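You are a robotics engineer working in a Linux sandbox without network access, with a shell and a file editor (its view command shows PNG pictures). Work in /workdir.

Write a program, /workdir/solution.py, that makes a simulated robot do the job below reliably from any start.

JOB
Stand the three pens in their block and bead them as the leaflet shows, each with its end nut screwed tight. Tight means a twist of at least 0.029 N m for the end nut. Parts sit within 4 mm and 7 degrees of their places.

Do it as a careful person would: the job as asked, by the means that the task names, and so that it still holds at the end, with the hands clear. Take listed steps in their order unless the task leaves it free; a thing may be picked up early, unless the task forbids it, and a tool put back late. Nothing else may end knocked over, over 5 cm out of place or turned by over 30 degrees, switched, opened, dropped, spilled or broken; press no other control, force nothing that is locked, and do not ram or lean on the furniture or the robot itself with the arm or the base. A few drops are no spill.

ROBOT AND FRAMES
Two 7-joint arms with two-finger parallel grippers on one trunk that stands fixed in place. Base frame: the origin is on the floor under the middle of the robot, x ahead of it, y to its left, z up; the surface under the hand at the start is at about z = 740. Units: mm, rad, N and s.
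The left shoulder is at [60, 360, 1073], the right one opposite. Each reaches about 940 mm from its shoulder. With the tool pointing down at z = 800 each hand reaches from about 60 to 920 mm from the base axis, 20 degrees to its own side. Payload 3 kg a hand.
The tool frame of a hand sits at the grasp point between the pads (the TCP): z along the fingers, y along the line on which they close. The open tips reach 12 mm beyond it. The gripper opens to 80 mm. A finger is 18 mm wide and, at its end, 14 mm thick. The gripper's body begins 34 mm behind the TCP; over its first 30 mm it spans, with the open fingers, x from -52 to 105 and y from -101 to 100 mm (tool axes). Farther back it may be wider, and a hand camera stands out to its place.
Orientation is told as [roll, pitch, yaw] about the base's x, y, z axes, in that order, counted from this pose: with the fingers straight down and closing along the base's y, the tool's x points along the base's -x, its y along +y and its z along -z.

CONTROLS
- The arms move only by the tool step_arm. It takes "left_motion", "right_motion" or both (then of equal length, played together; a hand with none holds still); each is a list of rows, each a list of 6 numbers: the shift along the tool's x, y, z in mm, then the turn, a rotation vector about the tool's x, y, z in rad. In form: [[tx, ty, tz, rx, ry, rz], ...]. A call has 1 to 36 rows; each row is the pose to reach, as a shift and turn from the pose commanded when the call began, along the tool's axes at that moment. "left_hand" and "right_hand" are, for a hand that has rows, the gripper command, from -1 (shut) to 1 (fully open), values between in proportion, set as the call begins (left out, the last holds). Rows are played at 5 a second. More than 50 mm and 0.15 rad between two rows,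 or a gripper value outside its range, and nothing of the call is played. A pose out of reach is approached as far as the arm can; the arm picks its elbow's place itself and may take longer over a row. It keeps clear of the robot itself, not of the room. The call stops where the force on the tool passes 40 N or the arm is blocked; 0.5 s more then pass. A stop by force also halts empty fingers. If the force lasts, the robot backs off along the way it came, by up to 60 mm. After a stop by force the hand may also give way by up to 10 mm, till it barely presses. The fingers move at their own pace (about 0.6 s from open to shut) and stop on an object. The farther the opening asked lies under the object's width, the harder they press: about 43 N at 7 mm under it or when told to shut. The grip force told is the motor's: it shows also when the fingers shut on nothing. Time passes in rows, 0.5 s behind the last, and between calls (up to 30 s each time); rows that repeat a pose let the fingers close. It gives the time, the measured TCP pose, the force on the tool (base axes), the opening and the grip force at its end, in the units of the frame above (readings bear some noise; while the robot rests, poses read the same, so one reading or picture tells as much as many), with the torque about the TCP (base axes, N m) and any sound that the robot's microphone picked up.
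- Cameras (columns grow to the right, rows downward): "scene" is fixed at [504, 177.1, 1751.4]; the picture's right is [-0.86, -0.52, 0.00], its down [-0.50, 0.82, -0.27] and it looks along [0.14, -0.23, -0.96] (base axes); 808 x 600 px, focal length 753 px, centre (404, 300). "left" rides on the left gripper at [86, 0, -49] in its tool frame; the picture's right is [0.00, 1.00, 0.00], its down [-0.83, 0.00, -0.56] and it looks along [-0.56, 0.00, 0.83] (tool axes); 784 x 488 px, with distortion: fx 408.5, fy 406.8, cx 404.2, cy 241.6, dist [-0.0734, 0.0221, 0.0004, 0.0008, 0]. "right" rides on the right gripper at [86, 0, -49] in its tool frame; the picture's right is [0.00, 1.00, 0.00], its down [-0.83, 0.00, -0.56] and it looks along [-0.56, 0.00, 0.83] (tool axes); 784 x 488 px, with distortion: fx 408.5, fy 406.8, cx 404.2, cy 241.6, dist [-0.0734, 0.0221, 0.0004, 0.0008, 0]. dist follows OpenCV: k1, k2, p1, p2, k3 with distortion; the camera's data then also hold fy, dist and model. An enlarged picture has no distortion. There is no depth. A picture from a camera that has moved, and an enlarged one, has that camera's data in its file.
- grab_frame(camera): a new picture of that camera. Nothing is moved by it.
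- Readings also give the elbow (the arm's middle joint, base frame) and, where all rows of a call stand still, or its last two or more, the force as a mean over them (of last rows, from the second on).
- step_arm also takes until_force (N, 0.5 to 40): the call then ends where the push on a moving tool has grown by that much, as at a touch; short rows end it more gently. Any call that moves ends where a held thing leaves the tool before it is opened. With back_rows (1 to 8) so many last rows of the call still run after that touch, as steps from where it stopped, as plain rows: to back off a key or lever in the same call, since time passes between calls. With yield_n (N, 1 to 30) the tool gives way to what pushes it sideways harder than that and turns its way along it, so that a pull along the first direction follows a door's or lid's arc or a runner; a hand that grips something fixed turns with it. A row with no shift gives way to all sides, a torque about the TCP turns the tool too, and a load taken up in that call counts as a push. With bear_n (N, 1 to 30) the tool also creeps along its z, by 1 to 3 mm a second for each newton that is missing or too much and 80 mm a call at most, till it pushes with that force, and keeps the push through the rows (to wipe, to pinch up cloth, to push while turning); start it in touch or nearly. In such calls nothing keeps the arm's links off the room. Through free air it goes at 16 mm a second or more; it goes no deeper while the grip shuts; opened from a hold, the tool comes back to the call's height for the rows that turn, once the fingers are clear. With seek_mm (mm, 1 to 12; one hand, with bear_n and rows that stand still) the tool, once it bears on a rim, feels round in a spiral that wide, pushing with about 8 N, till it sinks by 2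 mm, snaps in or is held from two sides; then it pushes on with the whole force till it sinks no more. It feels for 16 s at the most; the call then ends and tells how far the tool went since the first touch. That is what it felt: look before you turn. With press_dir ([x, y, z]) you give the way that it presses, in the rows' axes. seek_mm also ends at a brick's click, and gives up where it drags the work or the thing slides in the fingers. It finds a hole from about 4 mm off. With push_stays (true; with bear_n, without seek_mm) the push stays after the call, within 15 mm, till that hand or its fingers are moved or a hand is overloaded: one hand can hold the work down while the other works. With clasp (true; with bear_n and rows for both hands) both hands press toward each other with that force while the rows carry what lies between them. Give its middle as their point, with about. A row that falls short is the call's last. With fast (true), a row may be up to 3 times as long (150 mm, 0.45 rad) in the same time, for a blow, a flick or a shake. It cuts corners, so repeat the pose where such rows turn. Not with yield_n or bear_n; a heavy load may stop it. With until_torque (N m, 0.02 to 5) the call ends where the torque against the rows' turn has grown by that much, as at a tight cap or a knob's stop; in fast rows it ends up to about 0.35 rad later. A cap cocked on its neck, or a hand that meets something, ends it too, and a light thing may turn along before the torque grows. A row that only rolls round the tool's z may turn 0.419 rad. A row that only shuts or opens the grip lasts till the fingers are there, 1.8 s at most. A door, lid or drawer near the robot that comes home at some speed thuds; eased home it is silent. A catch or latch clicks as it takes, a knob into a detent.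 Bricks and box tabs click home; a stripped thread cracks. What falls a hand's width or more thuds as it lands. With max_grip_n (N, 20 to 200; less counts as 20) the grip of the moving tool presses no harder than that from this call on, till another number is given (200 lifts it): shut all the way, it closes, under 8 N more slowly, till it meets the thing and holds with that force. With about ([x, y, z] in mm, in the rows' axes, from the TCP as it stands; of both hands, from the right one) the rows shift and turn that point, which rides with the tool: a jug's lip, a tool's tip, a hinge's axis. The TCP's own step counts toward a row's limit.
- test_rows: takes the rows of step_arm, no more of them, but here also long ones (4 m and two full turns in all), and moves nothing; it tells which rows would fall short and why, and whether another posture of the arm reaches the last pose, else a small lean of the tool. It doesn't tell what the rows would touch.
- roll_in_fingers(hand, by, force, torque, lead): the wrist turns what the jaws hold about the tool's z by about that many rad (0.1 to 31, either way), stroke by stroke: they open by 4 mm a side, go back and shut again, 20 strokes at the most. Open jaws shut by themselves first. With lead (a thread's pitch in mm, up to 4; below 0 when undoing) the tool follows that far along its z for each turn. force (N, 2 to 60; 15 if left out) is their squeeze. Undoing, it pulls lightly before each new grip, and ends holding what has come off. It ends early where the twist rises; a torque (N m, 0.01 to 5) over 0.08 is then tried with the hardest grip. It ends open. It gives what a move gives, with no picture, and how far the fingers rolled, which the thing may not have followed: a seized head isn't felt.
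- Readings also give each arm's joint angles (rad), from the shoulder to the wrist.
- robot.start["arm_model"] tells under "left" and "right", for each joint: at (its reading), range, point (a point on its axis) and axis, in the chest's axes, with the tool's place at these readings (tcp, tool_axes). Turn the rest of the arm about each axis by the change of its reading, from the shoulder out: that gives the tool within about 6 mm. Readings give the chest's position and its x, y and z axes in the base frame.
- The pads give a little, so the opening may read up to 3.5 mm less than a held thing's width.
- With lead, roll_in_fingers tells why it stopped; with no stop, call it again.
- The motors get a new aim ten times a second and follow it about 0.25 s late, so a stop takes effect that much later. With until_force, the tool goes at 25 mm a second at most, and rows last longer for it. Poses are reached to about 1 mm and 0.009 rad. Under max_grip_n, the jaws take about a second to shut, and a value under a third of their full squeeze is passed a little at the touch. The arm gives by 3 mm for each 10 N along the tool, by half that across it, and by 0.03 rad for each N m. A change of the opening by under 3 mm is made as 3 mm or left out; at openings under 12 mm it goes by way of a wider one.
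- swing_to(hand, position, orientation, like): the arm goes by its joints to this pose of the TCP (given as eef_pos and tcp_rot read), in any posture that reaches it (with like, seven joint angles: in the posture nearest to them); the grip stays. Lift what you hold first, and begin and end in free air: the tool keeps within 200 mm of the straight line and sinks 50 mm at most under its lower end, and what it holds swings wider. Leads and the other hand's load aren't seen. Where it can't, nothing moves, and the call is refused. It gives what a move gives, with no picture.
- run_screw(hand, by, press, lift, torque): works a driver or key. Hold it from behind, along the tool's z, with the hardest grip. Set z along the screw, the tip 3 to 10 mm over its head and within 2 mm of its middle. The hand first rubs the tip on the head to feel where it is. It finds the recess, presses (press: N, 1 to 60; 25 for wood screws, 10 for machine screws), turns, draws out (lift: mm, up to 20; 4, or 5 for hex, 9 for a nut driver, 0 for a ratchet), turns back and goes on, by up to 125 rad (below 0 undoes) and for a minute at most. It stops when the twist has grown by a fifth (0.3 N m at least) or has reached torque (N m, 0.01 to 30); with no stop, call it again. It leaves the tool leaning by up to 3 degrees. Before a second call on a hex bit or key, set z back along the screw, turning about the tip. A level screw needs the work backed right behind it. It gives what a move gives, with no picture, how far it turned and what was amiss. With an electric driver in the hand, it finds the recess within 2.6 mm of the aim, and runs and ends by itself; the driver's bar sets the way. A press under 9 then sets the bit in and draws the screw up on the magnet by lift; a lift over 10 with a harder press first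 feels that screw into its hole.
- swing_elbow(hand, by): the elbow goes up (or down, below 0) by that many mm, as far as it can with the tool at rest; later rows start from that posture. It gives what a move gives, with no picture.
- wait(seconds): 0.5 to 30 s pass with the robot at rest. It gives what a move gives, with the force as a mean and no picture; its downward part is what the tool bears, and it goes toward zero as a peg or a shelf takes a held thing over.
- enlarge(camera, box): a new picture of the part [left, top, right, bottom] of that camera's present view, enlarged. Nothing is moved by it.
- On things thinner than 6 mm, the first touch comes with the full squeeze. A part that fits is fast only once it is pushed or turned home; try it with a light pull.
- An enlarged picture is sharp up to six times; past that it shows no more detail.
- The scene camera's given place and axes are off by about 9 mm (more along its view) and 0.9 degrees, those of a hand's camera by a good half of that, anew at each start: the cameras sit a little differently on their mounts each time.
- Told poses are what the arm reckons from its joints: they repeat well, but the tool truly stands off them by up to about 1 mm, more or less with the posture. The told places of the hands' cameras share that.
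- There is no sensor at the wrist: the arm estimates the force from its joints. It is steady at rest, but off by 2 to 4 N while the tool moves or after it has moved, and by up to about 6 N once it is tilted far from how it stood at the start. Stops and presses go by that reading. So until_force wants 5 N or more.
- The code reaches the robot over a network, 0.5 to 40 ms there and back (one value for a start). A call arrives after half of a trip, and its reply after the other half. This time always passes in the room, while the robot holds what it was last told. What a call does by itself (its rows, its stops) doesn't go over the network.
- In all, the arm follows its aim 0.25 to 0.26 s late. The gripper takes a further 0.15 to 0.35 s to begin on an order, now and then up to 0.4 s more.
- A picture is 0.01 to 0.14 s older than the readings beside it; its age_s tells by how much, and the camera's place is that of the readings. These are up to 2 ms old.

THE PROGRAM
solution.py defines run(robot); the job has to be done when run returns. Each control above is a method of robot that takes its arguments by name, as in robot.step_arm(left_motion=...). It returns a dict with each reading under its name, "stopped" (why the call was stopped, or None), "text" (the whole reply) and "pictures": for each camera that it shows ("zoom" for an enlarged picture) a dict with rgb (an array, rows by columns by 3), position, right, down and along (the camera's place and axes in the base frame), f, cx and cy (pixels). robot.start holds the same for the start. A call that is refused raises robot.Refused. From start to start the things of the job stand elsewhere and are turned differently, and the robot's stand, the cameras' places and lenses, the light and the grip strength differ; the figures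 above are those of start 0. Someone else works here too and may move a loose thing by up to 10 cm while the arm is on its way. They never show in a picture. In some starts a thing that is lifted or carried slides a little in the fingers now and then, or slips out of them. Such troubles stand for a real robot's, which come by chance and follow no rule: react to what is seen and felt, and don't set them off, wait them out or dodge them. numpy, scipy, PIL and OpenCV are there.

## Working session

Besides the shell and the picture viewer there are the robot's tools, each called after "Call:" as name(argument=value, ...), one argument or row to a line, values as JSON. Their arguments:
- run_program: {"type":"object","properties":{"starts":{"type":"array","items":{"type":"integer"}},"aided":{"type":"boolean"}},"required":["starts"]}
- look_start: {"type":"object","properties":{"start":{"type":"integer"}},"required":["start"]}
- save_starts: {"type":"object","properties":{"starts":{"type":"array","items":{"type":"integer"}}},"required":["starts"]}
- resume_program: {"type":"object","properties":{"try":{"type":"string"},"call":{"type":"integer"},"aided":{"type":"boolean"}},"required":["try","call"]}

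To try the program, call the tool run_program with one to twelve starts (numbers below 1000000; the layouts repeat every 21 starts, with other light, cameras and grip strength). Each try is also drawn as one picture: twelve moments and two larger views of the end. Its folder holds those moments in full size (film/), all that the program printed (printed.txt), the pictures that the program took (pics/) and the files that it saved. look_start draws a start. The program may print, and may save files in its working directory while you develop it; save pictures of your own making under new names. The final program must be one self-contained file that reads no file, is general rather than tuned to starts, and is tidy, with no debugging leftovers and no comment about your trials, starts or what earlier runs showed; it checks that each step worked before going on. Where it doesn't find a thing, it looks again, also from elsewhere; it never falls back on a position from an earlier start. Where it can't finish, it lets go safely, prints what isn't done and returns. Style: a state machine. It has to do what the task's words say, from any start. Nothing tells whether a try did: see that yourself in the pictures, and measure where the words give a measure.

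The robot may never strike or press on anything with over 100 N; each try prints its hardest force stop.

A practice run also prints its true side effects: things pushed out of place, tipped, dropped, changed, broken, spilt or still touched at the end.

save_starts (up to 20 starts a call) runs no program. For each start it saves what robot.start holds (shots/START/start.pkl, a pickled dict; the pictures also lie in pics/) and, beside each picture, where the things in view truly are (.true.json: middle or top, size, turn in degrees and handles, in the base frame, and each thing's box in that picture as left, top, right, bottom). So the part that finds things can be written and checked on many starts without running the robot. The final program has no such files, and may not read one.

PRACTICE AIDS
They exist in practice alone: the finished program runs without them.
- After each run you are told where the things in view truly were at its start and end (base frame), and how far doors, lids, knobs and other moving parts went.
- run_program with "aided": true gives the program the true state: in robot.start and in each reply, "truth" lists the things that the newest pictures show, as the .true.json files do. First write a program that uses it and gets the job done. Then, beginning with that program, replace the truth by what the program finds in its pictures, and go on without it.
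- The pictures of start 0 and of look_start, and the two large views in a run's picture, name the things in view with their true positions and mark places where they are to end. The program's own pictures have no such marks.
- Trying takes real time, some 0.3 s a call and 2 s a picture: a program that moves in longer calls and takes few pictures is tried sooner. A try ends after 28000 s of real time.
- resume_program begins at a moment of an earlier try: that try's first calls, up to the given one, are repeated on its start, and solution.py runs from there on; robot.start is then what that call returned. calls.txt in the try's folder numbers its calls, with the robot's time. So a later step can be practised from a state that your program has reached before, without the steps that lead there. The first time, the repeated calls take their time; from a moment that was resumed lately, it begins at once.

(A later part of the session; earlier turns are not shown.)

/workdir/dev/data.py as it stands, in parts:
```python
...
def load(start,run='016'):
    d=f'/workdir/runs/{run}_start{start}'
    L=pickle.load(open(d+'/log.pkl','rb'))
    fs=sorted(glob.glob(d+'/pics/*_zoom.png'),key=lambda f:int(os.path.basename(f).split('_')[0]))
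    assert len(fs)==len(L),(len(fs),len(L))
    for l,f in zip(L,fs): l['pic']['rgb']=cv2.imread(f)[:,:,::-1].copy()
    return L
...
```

```bash
cd /workdir; ls; ls src dev; wc -l src/*; cat src/a_base.py src/b_arm.py
```

```text
dev
pics
runs
shots
solution.py
src
start0
view
dev:
data.py
e1.py
e10.py
e2.py
e3.py
e4.py
e5.py
e6.py
e7.py
e8.py
e9.py
e9head.py
kin.py
l.py
layouts.pkl
lib0.py
maps.py
mounts.pkl
mounts2.pkl
off.py
sheet.py
show.py
st2.py
v0.py
v1.py

src:
a_base.py
b_arm.py
c_view.py
d_shapes.py
   68 src/a_base.py
  135 src/b_arm.py
  152 src/c_view.py
   81 src/d_shapes.py
  436 total
"""Stands three pens in their block, beads them as the leaflet shows and screws their end nuts tight.

Lengths are in mm in the robot's base frame. Azimuths and tilts are in degrees, other angles in rad.
"""
import itertools

import cv2
import numpy as np
from scipy.spatial.transform import Rotation

UP = np.array([0.0, 0.0, 1.0])
TABLE = 740.0


class Setback(Exception):
    """A step did not work out; the state machine looks again and retries."""


# ---------------------------------------------------------------------------------------------- geometry

def norm(v):
    return np.linalg.norm(v, axis=-1)


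def unit(v):
    return v / norm(v)[..., None]


def turn(vector):
    """Rotation matrix of a rotation vector."""
    return cv2.Rodrigues(np.asarray(vector, float))[0]


def turn_between(first, second):
    """Rotation vector from one orientation to another, in the axes of the first."""
    return Rotation.from_matrix(first.T @ second).as_rotvec()


def heading(azimuth):
    return np.array([np.cos(np.radians(azimuth)), np.sin(np.radians(azimuth)), 0.0])


def azimuth_of(v):
    return np.degrees(np.arctan2(v[1], v[0]))


def wrapped(degrees):
    return (degrees + 180) % 360 - 180


def at_height(point, z):
    return np.array([point[0], point[1], z])


def tool(azimuth, tilt=0.0):
    """Tool axes with the camera's side toward the azimuth and the fingers leaning that way by the tilt."""
    return turn(UP * np.radians(azimuth)) @ turn([0, -np.radians(tilt), 0]) @ np.diag([1.0, -1.0, -1.0])


def spin(axis, angles):
    """Stack of rotation matrices about the y (1) or z (2) axis."""
    i, j = (axis + 1) % 3, (axis + 2) % 3
    out = np.zeros((len(angles), 3, 3))
    out[:, axis, axis] = 1
    out[:, i, i] = out[:, j, j] = np.cos(angles)
    out[:, j, i], out[:, i, j] = np.sin(angles), -np.sin(angles)
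    return out


# -------------------------------------------------------------------------------------------------- arms

LEVEL = tool(180)                                   # the orientation that reads as [0, 0, 0]
UPPER_ARM = np.array([82.5, 0.0, 316.0])            # link vectors: shoulder to elbow, elbow to wrist, wrist to TCP
FOREARM = np.array([-82.5, 0.0, 384.0])
WRIST_TO_TCP = np.array([-88.0, 0.0, 207.0])
CAMERA_PLACE = np.array([86.0, 0.0, -49.0])         # nominal camera mount in the tool frame
CAMERA_AXES = unit(np.array([[0, 1, 0], [-0.827, 0, -0.562], [-0.562, 0, 0.827]])).T
MOUNT_SPREAD = np.array([6, 6, 10, 0.015, 0.015, 0.015, 0.005])
TRAVEL_Z = 1000.0


class Arm:
    """One arm: its latest readings, its postures and its moves."""

    def __init__(self, robot, side):
        model = robot.start["arm_model"][side]
        self.robot, self.side = robot, side
        self.sign = 1 if side == "left" else -1
        self.limits = np.array(model["range"])
        self.shoulder = np.add(robot.start["chest position"], model["point"][0])
        self.mount = np.zeros(7)                    # true camera against the told one: shift, turn and focal length
        self.read(robot.start)

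    def read(self, reply):
        self.p = np.array(reply[self.side + "_eef_pos"])
        self.R = Rotation.from_euler("xyz", reply[self.side + "_tcp_rot"]).as_matrix() @ LEVEL
        self.joints = np.array(reply[self.side + "_joint angles"])
        self.width = reply[self.side + "_gripper_width"]
        return reply

    def postures(self, p, R):
        """All postures for a tool pose: rows of seven joint angles, the elbow and the wrist."""
        q7 = np.linspace(*self.limits[6], 160)
        r6 = R @ spin(2, self.sign * q7)
        wrist = p - r6 @ WRIST_TO_TCP
        span = wrist - self.shoulder
        upper, fore = norm(UPPER_ARM), norm(FOREARM)
        cosine = (norm(span) ** 2 - upper ** 2 - fore ** 2) / (2 * upper * fore)
        q4 = np.arccos(UPPER_ARM @ FOREARM / upper / fore) + np.arccos(np.clip(cosine, -1, 1))
        span4 = spin(1, -q4) @ UPPER_ARM + FOREARM
        span6 = np.einsum("nji,nj->ni", r6, span)
        ratio = span4[:, 2] / np.hypot(span6[:, 0], span6[:, 2])
        solvable = (np.abs(cosine) < 1) & (np.abs(ratio) < 1)
        found = []
        for flip in (1, -1):
            q6 = np.arctan2(-span6[:, 0], span6[:, 2]) + flip * np.arccos(np.clip(ratio, -1, 1))
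            q6 = (q6 + np.pi / 2) % (2 * np.pi) - np.pi / 2
            span5 = np.einsum("nij,nj->ni", spin(1, q6), span6)
            q5 = np.arctan2(-span5[:, 1] * span4[:, 0], span5[:, 0] * span4[:, 0])
            r3 = r6 @ spin(1, -q6) @ spin(2, -q5) @ spin(1, -q4)
            for lean in (1, -1):
                q1 = np.arctan2(lean * r3[:, 1, 2], lean * r3[:, 0, 2])
                q2 = lean * np.arccos(np.clip(r3[:, 2, 2], -1, 1))
                q3 = np.arctan2(lean * r3[:, 2, 1], -lean * r3[:, 2, 0])
                mirror = -self.sign
                found.append(np.c_[mirror * q1, q2, mirror * q3, q4, mirror * q5, q6, q7,
                                   self.shoulder + r3 @ UPPER_ARM, wrist][solvable])
        return np.vstack(found)

    def posture(self, p, R, near=None):
        """The easiest posture for a tool pose (or the one nearest to a given one) and its strain, or None."""
        rows = self.postures(p, R)
        room = np.minimum(rows[:, :7] - self.limits[:, 0], self.limits[:, 1] - rows[:, :7])
        room[:, 3] = np.minimum(room[:, 3], rows[:, 3] - 0.6)
        usable = (room.min(axis=1) > 0.08) & (rows[:, 9] > self.shoulder[2] - 30)
        if not usable.any():
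            return None, np.inf
        rows, room = rows[usable], room[usable]
        strain = rows[:, 2] ** 2 + 0.3 * rows[:, 4] ** 2 + (0.1 / room).sum(axis=1)
        best = np.argmin(strain if near is None else norm(rows[:, :7] - near[:7]))
        return rows[best], strain[best]

    def play(self, rows, opening=None, **options):
        options[self.side + "_motion"] = np.asarray(rows, float).tolist()
        if opening is not None:
            options[self.side + "_hand"] = float(np.clip(opening / 40 - 1, -1, 1))
        return self.read(self.robot.step_arm(**options))["stopped"]

    def move(self, p, R=None, pace=40.0, rest=0, **options):
        """Straight move to a pose, at so many mm a row. Returns why it was stopped, or None."""
        while True:
            way = np.r_[self.R.T @ (p - self.p), np.zeros(3) if R is None else turn_between(self.R, R)]
            count = int(max(norm(way[:3]) / pace, norm(way[3:]) / 0.14)) + 1
            shares = np.r_[np.arange(1, count + 1) / count, np.ones(rest)]
            stopped = self.play(np.outer(shares[:36], way), **options)
            if stopped or len(shares) <= 36:
                return stopped

    def go(self, p, R=None, **options):
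        """A move through free air, which has to arrive."""
        stopped = self.move(p, R, **options)
        if stopped or norm(self.p - p) > 4 or (R is not None and norm(turn_between(self.R, R)) > 0.04):
            raise Setback(f"the {self.side} arm did not get to {np.round(p)}: {stopped or 'it fell short'}")

    def settle(self, p):
        """Takes out what is left of the position error."""
        for _ in range(3):
            if norm(self.p - p) > 0.3:
                self.go(p, rest=1)

    def grip(self, opening, **options):
        self.play(np.zeros((3, 6)), opening, **options)

    def swing(self, p, R, posture):
        """Goes by the joints to a pose in a given posture."""
        angles = Rotation.from_matrix(R @ LEVEL.T).as_euler("xyz")
        reply = self.read(self.robot.swing_to(hand=self.side, position=p.tolist(), orientation=angles.tolist(),
                                              like=posture[:7].tolist()))
        if reply["stopped"] or norm(self.p - p) > 5:
            raise Setback(f"the {self.side} arm did not swing to {np.round(p)}: {reply['stopped']}")

    def aim(self, target, R, distance):
        """TCP position from which the camera looks straight at a target."""
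        return target - R @ (CAMERA_PLACE + distance * CAMERA_AXES[:, 2])

    def look(self, points=None, margin=12.0):
        """An undistorted picture: the whole view, or enlarged around some points."""
        size = np.array(self.robot.start["pictures"][self.side]["rgb"].shape[1::-1])
        low, high = np.zeros(2), size
        if points is not None:
            lens = self.robot.start["pictures"][self.side]
            seen = (np.atleast_2d(points) - self.p - self.R @ (CAMERA_PLACE + CAMERA_AXES @ self.mount[:3]))
            seen = seen @ self.R @ CAMERA_AXES @ turn(self.mount[3:6])
            depth = np.maximum(seen[:, 2:], 20)
            slope = seen[:, :2] / depth
            slope *= 1 + lens["dist"][0] * np.minimum(norm(slope)[:, None], 1.2) ** 2
            corners = np.r_[slope - margin / depth, slope + margin / depth] * lens["f"] + [lens["cx"], lens["cy"]]
            half = size / 2 * np.clip((np.ptp(corners, axis=0) / size).max(), 1 / 6, 1)
            middle = np.clip((corners.min(axis=0) + corners.max(axis=0)) / 2, half, size - half)
            low, high = middle - half, middle + half
        reply = self.robot.enlarge(camera=self.side, box=[int(v) for v in (*low, *high)])
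        return View(reply["pictures"]["zoom"], self)
```

```bash
cd /workdir; cat src/c_view.py src/d_shapes.py
```

```text
# ---------------------------------------------------------------------------------------------- pictures

class View:
    """A picture together with the pose of the hand that took it."""

    def __init__(self, picture, arm):
        self.arm, self.rgb, self.told_f = arm, picture["rgb"], picture["f"]
        self.centre = np.array([picture["cx"], picture["cy"]]) - 0.5
        self.size = np.array(self.rgb.shape[1::-1])
        self.told = Rotation.from_matrix(np.c_[picture["right"], picture["down"], picture["along"]]).as_matrix()
        self.p, self.R, self.opening = arm.p, self.told @ CAMERA_AXES.T, arm.width
        self.blurred = {}

    @property
    def f(self):
        return self.told_f * (1 + self.arm.mount[6])

    @property
    def axes(self):
        return self.told @ turn(self.arm.mount[3:6])

    @property
    def eye(self):
        return self.p + self.R @ CAMERA_PLACE + self.told @ self.arm.mount[:3]

    def project(self, points):
        seen = (points - self.eye) @ self.axes
        return seen[..., :2] / np.maximum(seen[..., 2:], 5) * self.f + self.centre

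    def onto(self, pixels, z):
        """Where the rays of pixels meet the height z."""
        rays = np.insert((pixels - self.centre) / self.f, 2, 1, axis=-1) @ self.axes.T
        return self.eye + rays * ((z - self.eye[2]) / rays[..., 2:])

    def scale(self, point):
        """Pixels per mm at a point."""
        return self.f / np.maximum((point - self.eye) @ self.axes[:, 2], 5)

    def shows(self, points):
        """Which points lie inside the picture and not behind the hand's own fingers."""
        pixels = self.project(points)
        free = ((pixels > 4) & (pixels < self.size - 4)).all(axis=-1)
        eye, local = (self.eye - self.p) @ self.R, (points - self.p) @ self.R
        for x in (11.0, 0.0, -11.0):
            share = (x - eye[0]) / np.minimum(local[..., :1] - eye[0], -1e-6)
            cross = eye + share * (local - eye)
            beside = np.abs(cross[..., 1]) - self.opening / 2
            free &= ~((share[..., 0] < 1) & (cross[..., 2] < 14) & (beside > -2) & (beside < 23 - 0.5 * cross[..., 2]))
        return free

    def image(self, blur):
        """The picture on a scale of even noise, blurred by about so many pixels."""
        step = int(round(2 * np.log2(max(blur, 0.7))))
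        if step not in self.blurred:
            self.blurred[step] = cv2.GaussianBlur(np.sqrt(self.rgb + np.float32(4)), (0, 0), 2 ** (step / 2))
        return self.blurred[step]


def sample(image, pixels):
    """Values of an image at an array of pixel positions."""
    flat = pixels.reshape(-1, pixels.shape[-2], 2).astype(np.float32)
    values = cv2.remap(image, flat, None, cv2.INTER_LINEAR, borderMode=cv2.BORDER_REPLICATE)
    return values.reshape(pixels.shape[:-1] + image.shape[2:])


# ------------------------------------------------------------------------------------------------ shapes

def lathe(profile, count=24):
    """Points of a solid of revolution about z, from (radius, height) pairs."""
    angles = np.arange(count) * 2 * np.pi / count
    return np.vstack([np.c_[r * np.cos(angles), r * np.sin(angles), np.full(count, z)] for r, z in profile])


def cuboid(x, y, z):
    return np.array(list(itertools.product(x, y, z)), float)


class Shape:
    """Convex solids, whose outlines show, and rims: circles that show from the side (+z or -z) they face."""

    def __init__(self, solids, rims=(), step=1.0):
        self.solids, self.rims, self.step = solids, rims, step

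    def outline(self, view, p, R):
        """Points on the edges that the view should show, and their outward normals in the picture."""
        facing = unit(view.eye - p) @ R[:, 2]
        points, normals = [], []
        for piece in self.solids + [rim for rim, side in self.rims if side * facing > 0.3]:
            placed = piece @ R.T + p
            pixels = view.project(placed)
            start = cv2.convexHull(pixels.astype(np.float32), returnPoints=False).ravel()
            end = np.roll(start, -1)
            edge = pixels[end] - pixels[start]
            length = norm(edge) / view.scale((placed[start] + placed[end]) / 2) + 1e-6
            total = np.cumsum(length)
            along = np.arange(self.step / 2, total[-1], self.step)
            i = np.searchsorted(total, along)
            share = ((total[i] - along) / length[i])[:, None]
            points.append(placed[start[i]] * share + placed[end[i]] * (1 - share))
            normals.append(unit(np.c_[edge[i, 1], -edge[i, 0]]))
        points, normals = np.vstack(points), np.vstack(normals)
        shown = view.shows(points)
        return points[shown], normals[shown]


def find_edges(view, points, normals, reach, tint=None):
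    """Offsets (mm) along the normals to the strongest edges; with a tint, to where that tint ends."""
    scale = view.scale(points)
    offsets = np.linspace(-reach, reach, 21)
    image = view.image(np.median(scale) * reach / 8)
    line = sample(image, view.project(points)[:, None] + offsets[:, None] * (normals * scale[:, None])[:, None])
    change = line[:, 2:] - line[:, :-2]
    strength = norm(change) if tint is None else np.maximum(-change @ tint, 1e-6)
    best = np.clip((strength * (1 - 0.4 * (offsets[1:-1] / reach) ** 2)).argmax(axis=1), 1, 17)
    before, peak, after = (strength[np.arange(len(best)), best + k] for k in (-1, 0, 1))
    fine = np.clip((before - after) / (2 * np.minimum(before - 2 * peak + after, -1e-6)), -1, 1)
    return (best + fine - 9) * reach / 10


def fit(shape, views, p, R, spread, reaches, tint=None, calibrate=False):
    """Moves a shape till its outline lies on the pictures' edges.

    The spread tells how far the pose may be off: three shifts and three turns, in base axes. With calibrate, the
    camera's mount is fitted too. Returns the pose and the share of the outline that found an edge.
    """
    arm = views[0].arm
    spread = np.r_[spread, MOUNT_SPREAD * calibrate] + 1e-6
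    moved = np.r_[np.zeros(6), arm.mount * calibrate]
    for reach in reaches:
        slopes, offsets = [np.zeros((0, 13))], [np.zeros(0)]
        for view in views:
            points, normals = shape.outline(view, p, R)
            if len(points):
                rays = (points - view.eye) @ view.axes
                radial = (normals * rays[:, :2]).sum(axis=1)
                across = np.c_[normals, -radial / rays[:, 2]]
                outward = across @ view.axes.T
                slopes.append(np.c_[outward, np.cross(points - p, outward), -across, -np.cross(rays, across), radial])
                offsets.append(find_edges(view, points, normals, reach, tint if reach > 1.5 else None))
        slopes, offsets = np.vstack(slopes), np.concatenate(offsets)
        step = np.zeros(13)
        for width in (reach, reach / 2, reach / 4, reach / 6):
            weight = 1 / (1 + ((offsets - slopes @ step) / width) ** 2) ** 2 / (0.1 + reach ** 2 / 4)
            step = np.linalg.solve(slopes.T @ (slopes * weight[:, None]) + np.diag(spread ** -2),
                                   slopes.T @ (weight * offsets) - moved / spread ** 2)
        moved += step
        p, R = p + step[:3], turn(step[3:6]) @ R
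        if calibrate:
            arm.mount = moved[6:].copy()
    return p, R, (np.abs(offsets - slopes @ step) < reach / 3).sum() / max(len(offsets), 20)


def edge_field(view, blur):
    """Per pixel, the doubled angle of the edge there as a vector of length 0 (no edge) to 1."""
    image = view.image(blur)
    dx, dy = cv2.Sobel(image, cv2.CV_32F, 1, 0), cv2.Sobel(image, cv2.CV_32F, 0, 1)
    xx, yy, xy = (cv2.transform(a * b, np.ones((1, 3))) for a, b in ((dx, dx), (dy, dy), (dx, dy)))
    return np.dstack([xx - yy, 2 * xy]) / (xx + yy + 6 * np.median((xx + yy)[::4, ::4]) + 0.5 / blur ** 2)[..., None]


def match(shape, views, p, turns, span, step):
    """Tries each orientation at all shifts within a span. Returns the best place and orientation, and its score."""
    shifts = np.array(list(itertools.product(np.arange(-span, span + step / 2, step), repeat=2)))
    scores, spots = np.zeros(len(turns)), np.zeros((len(turns), len(views), 2))
    for j, view in enumerate(views):
        field, moves = edge_field(view, view.scale(p) * step / 2), shifts * view.scale(p)
        for i, R in enumerate(turns):
            points, normals = shape.outline(view, p, R)
            if len(points):
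                doubled = np.c_[normals[:, 0] ** 2 - normals[:, 1] ** 2, 2 * normals[:, 0] * normals[:, 1]]
                total = np.einsum("snk,nk->s", sample(field, view.project(points) + moves[:, None]), doubled)
                scores[i] += (total.max() - 0.3 * len(points)) * shape.step / len(views)
                spots[i, j] = shifts[total.argmax()]
    best = scores.argmax()
    across = np.vstack([view.axes.T[:2] - np.outer((view.project(p) - view.centre) / view.f, view.axes[:, 2])
                        for view in views])
    shift = np.linalg.solve(across.T @ across + np.diag([1e-4, 1e-4, 1e-3]), across.T @ spots[best].ravel())
    return p + shift, turns[best], scores[best]


def pointing(axis):
    """An orientation whose z is the given axis."""
    pivot = np.cross(UP, axis)
    return turn(unit(pivot + [1e-9, 0, 0]) * np.arctan2(norm(pivot), axis[2]))


def bead_shape(half_profile):
    rims = [(lathe([(r, side * z)]), side) for r, z in ((2.8, 10), (1.7, 8.9)) for side in (1, -1)]
    return Shape([lathe([(r, side * z) for r, z in half_profile for side in (1, -1)])], rims, 0.8)


def slab_shape(x, y, z, rims=()):
    """A wooden slab with eased edges, standing on its origin."""
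    return Shape([np.vstack([cuboid((-x, x), (-y, y), (0.9, z - 0.5)),
                             cuboid((-x, x), (0.6 - y, y - 0.6), (0.4, z))])], rims, 3.0)


HOLE_PITCH, BLOCK_SIZE, BOARD_SIZE = 70.0, np.array([210.0, 64.0, 46.0]), np.array([195.6, 151.6, 8.0])
PEGS, PEG_TOP = cuboid((-72, -24, 24, 72), (-50, 0, 50), (0,)), 17.5
PEN_LENGTH, BARREL_END, PEN_SEAT, BEAD_HEIGHT = 148.0, 82.0, 8.0, 20.0
ROD = lathe([(1.2, BARREL_END), (1.2, PEN_LENGTH - 0.8), (0.6, PEN_LENGTH)], 12)
SHAPES = {
    "block": slab_shape(105, 32, 46, [(lathe([(5.8, 46)]) + [k * HOLE_PITCH, 0, 0], 1) for k in (-1, 0, 1)]),
    "board": slab_shape(*BOARD_SIZE / [2, 2, 1]),
    "round": bead_shape([(10.8, 0), (10.56, 2.2), (9.9, 4.25), (8.9, 6.1), (7.5, 7.7), (5.7, 9), (3.3, 10)]),
    "diamond": bead_shape([(11.2, 1.4), (4.5, 10)]),
    "barrel": bead_shape([(8.7, 0), (8.2, 7.7), (6.5, 10)]),
    "nut": Shape([lathe([(5.8, -8), (6.5, -7.3), (6.5, 1.4), (5.3, 5.5), (2.8, 7.4), (0.3, 8)])],
                 [(lathe([(2.8, -8)]), -1)], 0.6),
    "pen": Shape([lathe([(0.8, 0), (5.5, 16), (5.5, BARREL_END)]), ROD], step=1.5),
}


def resting_turns(kind):
    """The orientations other than upright in which a bead or nut can lie."""
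    if kind == "nut":
        return [pointing(heading(a)) for a in range(0, 360, 10)]
    index = np.arange(8, 330)
    heights = 1 - index / 330
    return [pointing(heading(137.508 * i) * np.sqrt(1 - z * z) + z * UP) for i, z in zip(index, heights)]


def recognise(kind, views, p):
    """The pose of a bead or nut near a place, and how well it fits."""
    shape, turns = SHAPES[kind], resting_turns(kind)
    p, _, _ = match(shape, views, p, [np.eye(3)] + turns[::1 if kind == "nut" else 9], 9, 1.0)
    p, R, score = match(shape, views, p, [np.eye(3)] + turns, 1.8, 0.45)
    upright = R[2, 2] > 0.99
    swivel = [0, 0, 0] if upright else [0, 0, 0.2] if kind == "nut" else [0.1, 0.1, 0.1]
    p, R, _ = fit(shape, views, p, R, [2, 2, 3] + swivel, (1.0, 0.7, 0.5))
    return p, R, match(shape, views, p, [R], 0.3, 0.3)[2]
```

```bash
cd /workdir; cat dev/off.py dev/data.py dev/e9head.py; cat /tmp/t6.py
```

```text
# offline helpers
import sys,pickle,importlib.util,glob,numpy as np,cv2
sys.path.insert(0,'/workdir/dev')
from data import *; from sheet import sheet
for f in sorted(glob.glob('/workdir/src/[a-y]_*.py')): exec(compile(open(f).read(),f,'exec'))
np.set_printoptions(precision=2, suppress=True, linewidth=170)
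class FakeRobot: start=pickle.load(open('/workdir/shots/0/start.pkl','rb'))
def views(st,run='016'):
    A={s:Arm(FakeRobot,s) for s in('left','right')}; V=[]
    for l in load(st,run):
        a=A[l['side']]; a.p=l['p']; a.R=l['R']; a.width=l['w']; v=View(l['pic'],a); v.tag=l['tag']; v.truth=l['truth']; V.append(v)
    return A,V
def draw(v,shape,p,R,im=None,col=(0,255,0)):
    im=v.rgb.copy() if im is None else im
    X,n=shape.outline(v,p,R)
    for u in v.project(X): cv2.circle(im,(int(round(u[0]*8)),int(round(u[1]*8))),8,col,-1,cv2.LINE_AA,3)
    return im
import pickle,glob,os,cv2,numpy as np
def load(start,run='016'):
    d=f'/workdir/runs/{run}_start{start}'
    L=pickle.load(open(d+'/log.pkl','rb'))
    fs=sorted(glob.glob(d+'/pics/*_zoom.png'),key=lambda f:int(os.path.basename(f).split('_')[0]))
    assert len(fs)==len(L),(len(fs),len(L))
    for l,f in zip(L,fs): l['pic']['rgb']=cv2.imread(f)[:,:,::-1].copy()
    return L
STARTS=[50,52,55,56,62,46,42]
import pickle,time
np.set_printoptions(precision=2, suppress=True, linewidth=160)
LOG=[]
class View:
    def __init__(s,pic,arm):
        LOG.append(dict(side=arm.side,pic={k:v for k,v in pic.items() if k!='rgb'},shape=pic['rgb'].shape,p=arm.p,R=arm.R,w=arm.width,tag=TAG[0]))
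TAG=['']
def run(robot):
    A={s:Arm(robot,s) for s in ('left','right')}
    T={}; errs=[]
    def note(r):
        for t in r.get('truth',[]):
            k=t['name']
            if k=='end nut':
                k=next((n for n in T if n.startswith('nut') and norm(np.subtract(T[n]['centre'],t['centre']))<5),'nut%d'%sum(n.startswith('nut') for n in T))
            if k in T and norm(np.subtract(T[k]['centre'],t['centre']))>3: print('MOVED',k,T[k]['centre'],t['centre'])
            T[k]=t
    note(robot.start)
    enl=robot.enlarge
    class Rb:
        def __getattr__(s,k): return getattr(robot,k)
        def enlarge(s,**kw):
            r=enl(**kw); note(r); s.last=r; return r
    rb=Rb()
    for a in A.values(): a.robot=rb
    def shot(a,tag,pts=None,margin=12):
        TAG[0]=tag; a.look(pts,margin); LOG[-1]['truth']=dict(T); LOG[-1]['p2']=rb.last.get(a.side+'_eef_pos')
    def swing(a,p,R):
        q,c=a.posture(p,R)
        if q is None: return False
        try:
            if a.p[2]<960: a.go(at_height(a.p,980))
            a.swing(p,R,q); return True
        except (Setback,robot.Refused) as e: print('swing',p,str(e)[:150]); return False
    def park(a): swing(a,np.array([480,a.sign*480,1050.]),tool(180))
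import sys; sys.path.insert(0,'/workdir/dev')
from off import *
import time
M=pickle.load(open('/workdir/dev/mounts2.pkl','rb')); rng=np.random.default_rng(0); ims=[]; tt=[]
for st in STARTS:
    A,V=views(st)
    for s in A: A[s].mount=M[st,s]
    if st==46: A['right'].mount=np.array([1.22,-3.89,-4.29,.010,-.001,-.001,0])
    for tag in sorted(set(v.tag for v in V)):
        k='nut' if 'nut' in tag else tag.split()[1] if 'bead' in tag else None
        if not k: continue
        W=[v for v in V if v.tag==tag]; t=W[0].truth[tag]; c=np.array(t['centre'],float); g=at_height(c+rng.normal(0,2,3),752)
        t0=time.time(); p,R,sc=recognise(k,W,g); tt.append(time.time()-t0); tilt=np.degrees(np.arccos(abs(R[2,2]))); tr=min(t['tilt'],180-t['tilt'])
        extra=''
        if 'white' in tag: extra='other %.0f'%recognise('round' if k=='diamond' else 'diamond',W,g)[2]
        if tr>2 or abs(tilt-tr)>3 or norm(p-c)>2 or extra or k=='nut' or sc<25: print(st,tag[:12],p-c,'tilt %.0f/%.0f az %.0f sc %.0f'%(tilt,tr,azimuth_of(R[:,2]),sc),extra)
        if tr>2 or abs(tilt-tr)>3: ims.append(draw(W[0],SHAPES[k],p,R)[64:424,212:572])
print(np.mean(tt)); sheet(ims,6,'/workdir/view/a.png',0.7)
```

View /workdir/view/a.png

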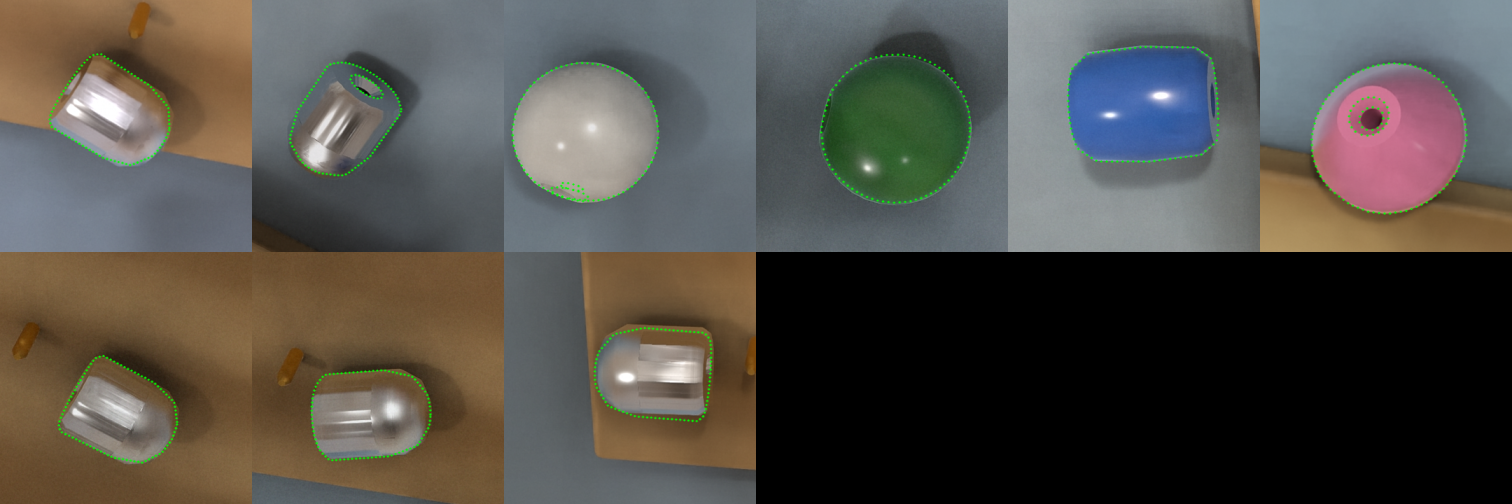

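View /workdir/start0/pics/000_scene.png

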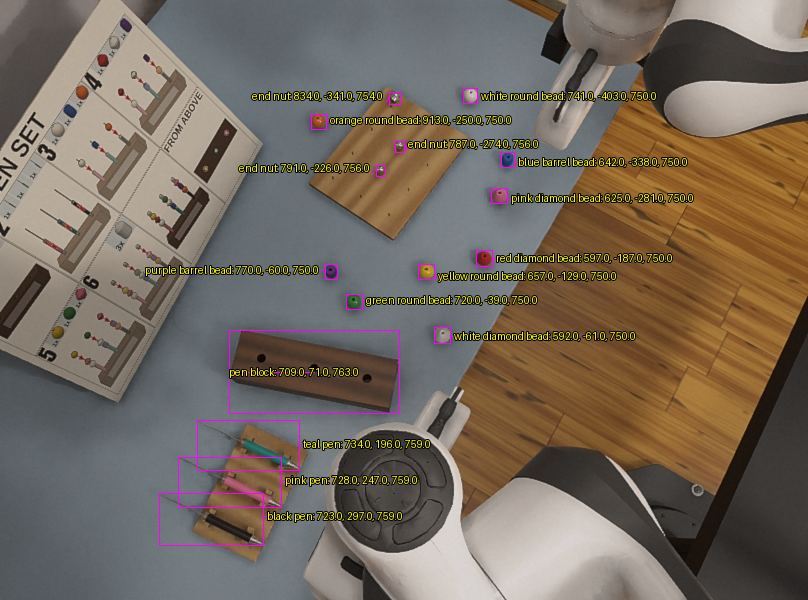

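```bash
cd /workdir; ls runs | tr '\n' ' '; grep -l roll_in runs/*/calls.txt; for f in $(grep -l roll_in runs/*/calls.txt | head -8); do echo $f; grep -n -A1 roll_in $f | cut -c1-170 | head -8; done; grep -h -i "rolled\|strokes" runs/*/printed.txt | cut -c1-330 | head -14
```

```text
002_start1 004_start2 005_start2 006_start2 007_start2 008_start2 009_start2 010_start2 011_start2 012_start2 013_start2 014_start12 014_start3 014_start9 016_start42 016_start46 016_start50 016_start52 016_start55 016_start56 016_start61 016_start62 017_start55 runs/010_start2/calls.txt
runs/011_start2/calls.txt
runs/013_start2/calls.txt
runs/010_start2/calls.txt
90:90 135.7 s roll_in_fingers
91-91 135.7 s enlarge
92:92 174.0 s roll_in_fingers
93-93 174.0 s enlarge
94:94 205.2 s roll_in_fingers
95-95 205.2 s enlarge
runs/011_start2/calls.txt
105:105 158.2 s roll_in_fingers
106-106 158.2 s enlarge
107:107 222.7 s roll_in_fingers
108-108 222.7 s enlarge
109:109 253.8 s roll_in_fingers
110-110 253.8 s enlarge
111:111 292.9 s roll_in_fingers
112-112 292.9 s enlarge
runs/013_start2/calls.txt
161:161 255.2 s roll_in_fingers
162-162 255.2 s enlarge
163:163 267.0 s roll_in_fingers
164-164 267.0 s enlarge
165:165 278.6 s roll_in_fingers
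166-166 278.7 s enlarge
167:167 290.8 s roll_in_fingers
168-168 290.8 s enlarge
135.7 [740.3  59.9 906.6] [0.007, -0.002, -0.016] [-0.4  0.9 -0.6] [0.08, -0.01, 0.26] 21.4 ['fingers rolled: 6.301', 'strokes: 3']
174.0 [739.7  59.6 905.9] [0.016, -0.002, -0.019] [ 0.7 -0.2  0.5] [-0.11, 0.08, 0.27] 21.4 ['fingers rolled: 6.301', 'strokes: 5']
205.2 [739.3  59.4 905.7] [0.018, -0.003, -0.033] [ 0.4  1.2 -1.6] [0.03, 0.06, 0.09] 21.4 ['fingers rolled: 6.301', 'strokes: 3']
158.2 65 [739.9  59.4 906.4] [0.01, 0.0, -0.016] [ 0.  -0.8 -1.5] [0.07, 0.17, 0.13] [0.01, -0.2, 0.24] 21.4 ['fingers rolled: 6.301', 'strokes: 3']
222.7 141 [740.1  58.6 905.2] [-0.011, -0.005, 3.14] [ 0.3  0.7 -2. ] [-0.12, 0.11, 0.14] [-0.07, 0.0, 0.12] 21.4 ['fingers rolled: 6.301', 'strokes: 10']
253.8 71 [740.4  58.8 905. ] [0.007, 0.005, -0.005] [ 0.8 -0.7 -0.3] [0.1, 0.14, 0.33] [-0.09, -0.08, 0.13] 21.3 ['fingers rolled: 6.301', 'strokes: 5']
292.9 83 [741.4  58.9 904.6] [0.016, 0.0, -0.009] [-0.2  0.1 -1.5] [0.0, 0.05, 0.12] [0.02, -0.16, 0.03] 21.3 ['fingers rolled: 6.301', 'strokes: 5']
331.9 91 [740.6  58.4 904.6] [0.019, 0.004, -0.008] [-0.5  0.5 -0.1] [0.06, 0.06, 0.23] [-0.11, -0.03, 0.26] 21.3 ['fingers rolled: 6.301', 'strokes: 5']
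398.2 153 [741.5  58.3 905.4] [-0.023, -0.004, -2.81] [ 0.8  1.9 -1.4] [-0.29, 0.12, 0.18] [-0.16, -0.01, 0.14] 21.3 ['fingers rolled: 5.917', 'strokes: 10', 'stopped: the twist at the wrist rose to the torque asked for']
15 0.04 255.2 90 [739.6  59.3 906.7] 0.255 ['fingers rolled: 5.777', 'strokes: 6', 'stopped: the twist at the wrist rose to the torque asked for']
15 0.04 267.0 25 [739.7  59.2 906.7] 0.293 ['fingers rolled: 0.035', 'strokes: 2', 'stopped: the twist at the wrist rose to the torque asked for']
15 0.04 278.6 22 [739.7  59.2 906.6] 0.312 ['fingers rolled: 0.035', 'strokes: 2', 'stopped: the twist at the wrist rose to the torque asked for']
15 0.06 290.8 23 [739.8  59.2 906.5] 0.552 ['fingers rolled: 0.035', 'strokes: 2', 'stopped: the twist at the wrist rose to the torque asked for']
15 0.08 337.5 94 [739.2  59.4 906.8] -0.648 ['fingers rolled: 2.723', 'strokes: 6', 'stopped: the twist at the wrist rose to the torque asked for']
```

```bash
cd /workdir; cat dev/sheet.py dev/show.py; cat dev/e10.py; python3 -c "
import pickle
L=pickle.load(open('dev/layouts.pkl','rb')); print(type(L), len(L)); k=list(L)[0] if isinstance(L,dict) else 0; print(str(L[k])[:900])"
```

```text
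import sys,pickle,numpy as np,cv2
def sheet(ims,cols,name,scale=1):
    ims=[cv2.resize(i,None,fx=scale,fy=scale,interpolation=cv2.INTER_AREA if scale<1 else cv2.INTER_CUBIC) if scale!=1 else i for i in ims]
    h=max(i.shape[0] for i in ims);w=max(i.shape[1] for i in ims)
    rows=(len(ims)+cols-1)//cols
    out=np.zeros((rows*h,cols*w,3),np.uint8)
    for k,i in enumerate(ims):
        out[k//cols*h:k//cols*h+i.shape[0],k%cols*w:k%cols*w+i.shape[1]]=i
    cv2.imwrite(name,out[:,:,::-1])
if __name__=='__main__':
    for a in range(0,20,6):
        ims=[]
        for s in range(a,min(a+6,20)):
            st=pickle.load(open(f'shots/{s}/start.pkl','rb'))
            im=st['pictures']['scene']['rgb'].copy()
            cv2.putText(im,str(s),(10,40),0,1.4,(255,255,0),3)
            ims.append(im)
        sheet(ims,3,f'view/scene{a}.png',0.8)
import sys,glob,cv2,os
sys.path.insert(0,'/workdir/dev')
from sheet import sheet
# usage: show.py run cols scale n1 n2 ...
run=sys.argv[1]
d=sorted(glob.glob('/workdir/runs/*'))[-1] if run=='last' else glob.glob(f'/workdir/runs/{int(run):03d}_*')[0]
cols=int(sys.argv[2]); sc=float(sys.argv[3])
fs=[]
allf=sorted(glob.glob(d+'/pics/*.png'),key=lambda f:int(os.path.basename(f).split('_')[0]))
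for a in sys.argv[4:]:
    if '-' in a:
        lo,hi=map(int,a.split('-')); fs+=[f for f in allf if lo<=int(os.path.basename(f).split('_')[0])<=hi]
    else: fs+=[f for f in allf if int(os.path.basename(f).split('_')[0])==int(a)]
ims=[]
for f in fs:
    im=cv2.imread(f)[:,:,::-1].copy(); cv2.putText(im,os.path.basename(f)[:-4],(5,25),0,0.9,(255,255,0),2); ims.append(im)
sheet(ims,cols,'/workdir/view/a.png',sc); print(len(ims))
import pickle,time
np.set_printoptions(precision=2, suppress=True, linewidth=160)
LOG=[]
class View:
    def __init__(s,pic,arm):
        LOG.append(dict(side=arm.side,pic={k:v for k,v in pic.items() if k!='rgb'},shape=pic['rgb'].shape,p=arm.p,R=arm.R,w=arm.width,tag=TAG[0]))
TAG=['']
def run(robot):
    A={s:Arm(robot,s) for s in ('left','right')}
    T={}; errs=[]
    def note(r):
        for t in r.get('truth',[]):
            k=t['name']
            if k=='end nut':
                k=next((n for n in T if n.startswith('nut') and norm(np.subtract(T[n]['centre'],t['centre']))<5),'nut%d'%sum(n.startswith('nut') for n in T))
            if k in T and norm(np.subtract(T[k]['centre'],t['centre']))>3: print('MOVED',k,T[k]['centre'],t['centre'])
            T[k]=t
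    note(robot.start)
    enl=robot.enlarge
    class Rb:
        def __getattr__(s,k): return getattr(robot,k)
        def enlarge(s,**kw):
            r=enl(**kw); note(r); s.last=r; return r
    rb=Rb()
    for a in A.values(): a.robot=rb
    def shot(a,tag,pts=None,margin=12):
        TAG[0]=tag; a.look(pts,margin); LOG[-1]['truth']=dict(T); LOG[-1]['p2']=rb.last.get(a.side+'_eef_pos')
    def swing(a,p,R):
        q,c=a.posture(p,R)
        if q is None: return False
        try:
            if a.p[2]<960: a.go(at_height(a.p,980))
            a.swing(p,R,q); return True
        except (Setback,robot.Refused) as e: print('swing',p,str(e)[:150]); return False
    def park(a): swing(a,np.array([480,a.sign*480,1050.]),tool(180))
    park(A['left']); a=A['right']
    swing(a,np.array([640,-220,1060.]),tool(180,10)); shot(a,'survey')
    B=np.array(T['pen block']['centre'],float); out=azimuth_of(B-a.shoulder)
    for daz,tilt,d in ((180,0,330),(180,25,240),(240,0,250),(120,0,250),(70,10,250),(20,30,250),(-70,10,250),(180,-20,250),(180,0,170),(120,0,170),(240,0,170)):
        R=tool(out+daz,tilt); p=a.aim(B,R,d)
        if a.posture(p,R)[0] is None: continue
        if swing(a,at_height(p,max(p[2],960)),R) and not a.move(p,R,rest=1): shot(a,'calblock')
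    k='orange round bead'; c=np.array(T[k]['centre'],float); R=tool(180); p=c+[0,0,75]
    swing(a,at_height(p,960),R)
    for d in [(0,y,0) for y in (60,35,0,-35,-60,-35,0,35,0)]+[(0,3,0),(0,0,0),(0,-3,0),(0,0,0),(30,0,0),(0,0,0),(-30,0,0),(0,0,0),(0,0,30),(0,0,0),(0,0,-30),(0,0,0)]:
        a.move(p+d,R,rest=1); shot(a,k,c,25); LOG[-1]['d']=d
        a.read(robot.wait(seconds=1.0)); shot(a,k,c,25); LOG[-1]['d']=d
    pickle.dump(LOG,open('log.pkl','wb'))
<class 'dict'> 21
{'pen block': {'name': 'pen block', 'centre': [709.0, 71.0, 763.0], 'size': [210.0, 64.0, 46.0], 'yaw': 20.0, 'tilt': 0, 'foot_top_z': [740.0, 786.0], 'box': [211, 180, 379, 379]}, 'pink pen': {'name': 'pink pen', 'centre': [728.0, 247.0, 759.0], 'size': [11.0, 11.0, 148.0], 'yaw': -84.0, 'tilt': 90, 'foot_top_z': [753.0, 766.0], 'box': [477, 241, 489, 350]}, 'white round bead': {'name': 'white round bead', 'centre': [741.0, -403.0, 750.0], 'size': [22.0, 22.0, 20.0], 'yaw': 113.0, 'tilt': 0, 'foot_top_z': [740.0, 760.0]}, 'red diamond bead': {'name': 'red diamond bead', 'centre': [597.0, -187.0, 750.0], 'size': [22.0, 22.0, 20.0], 'yaw': -127.0, 'tilt': 0, 'foot_top_z': [740.0, 760.0], 'box': [-1, 171, 28, 196]}, 'yellow round bead': {'name': 'yellow round bead', 'centre': [657.0, -129.0, 750.0], 'size': [22.0, 22.0, 20.0], 'yaw': 132.0, 'tilt': 0, 'foot_top_z': [740.0, 760.0], 'box': [
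```

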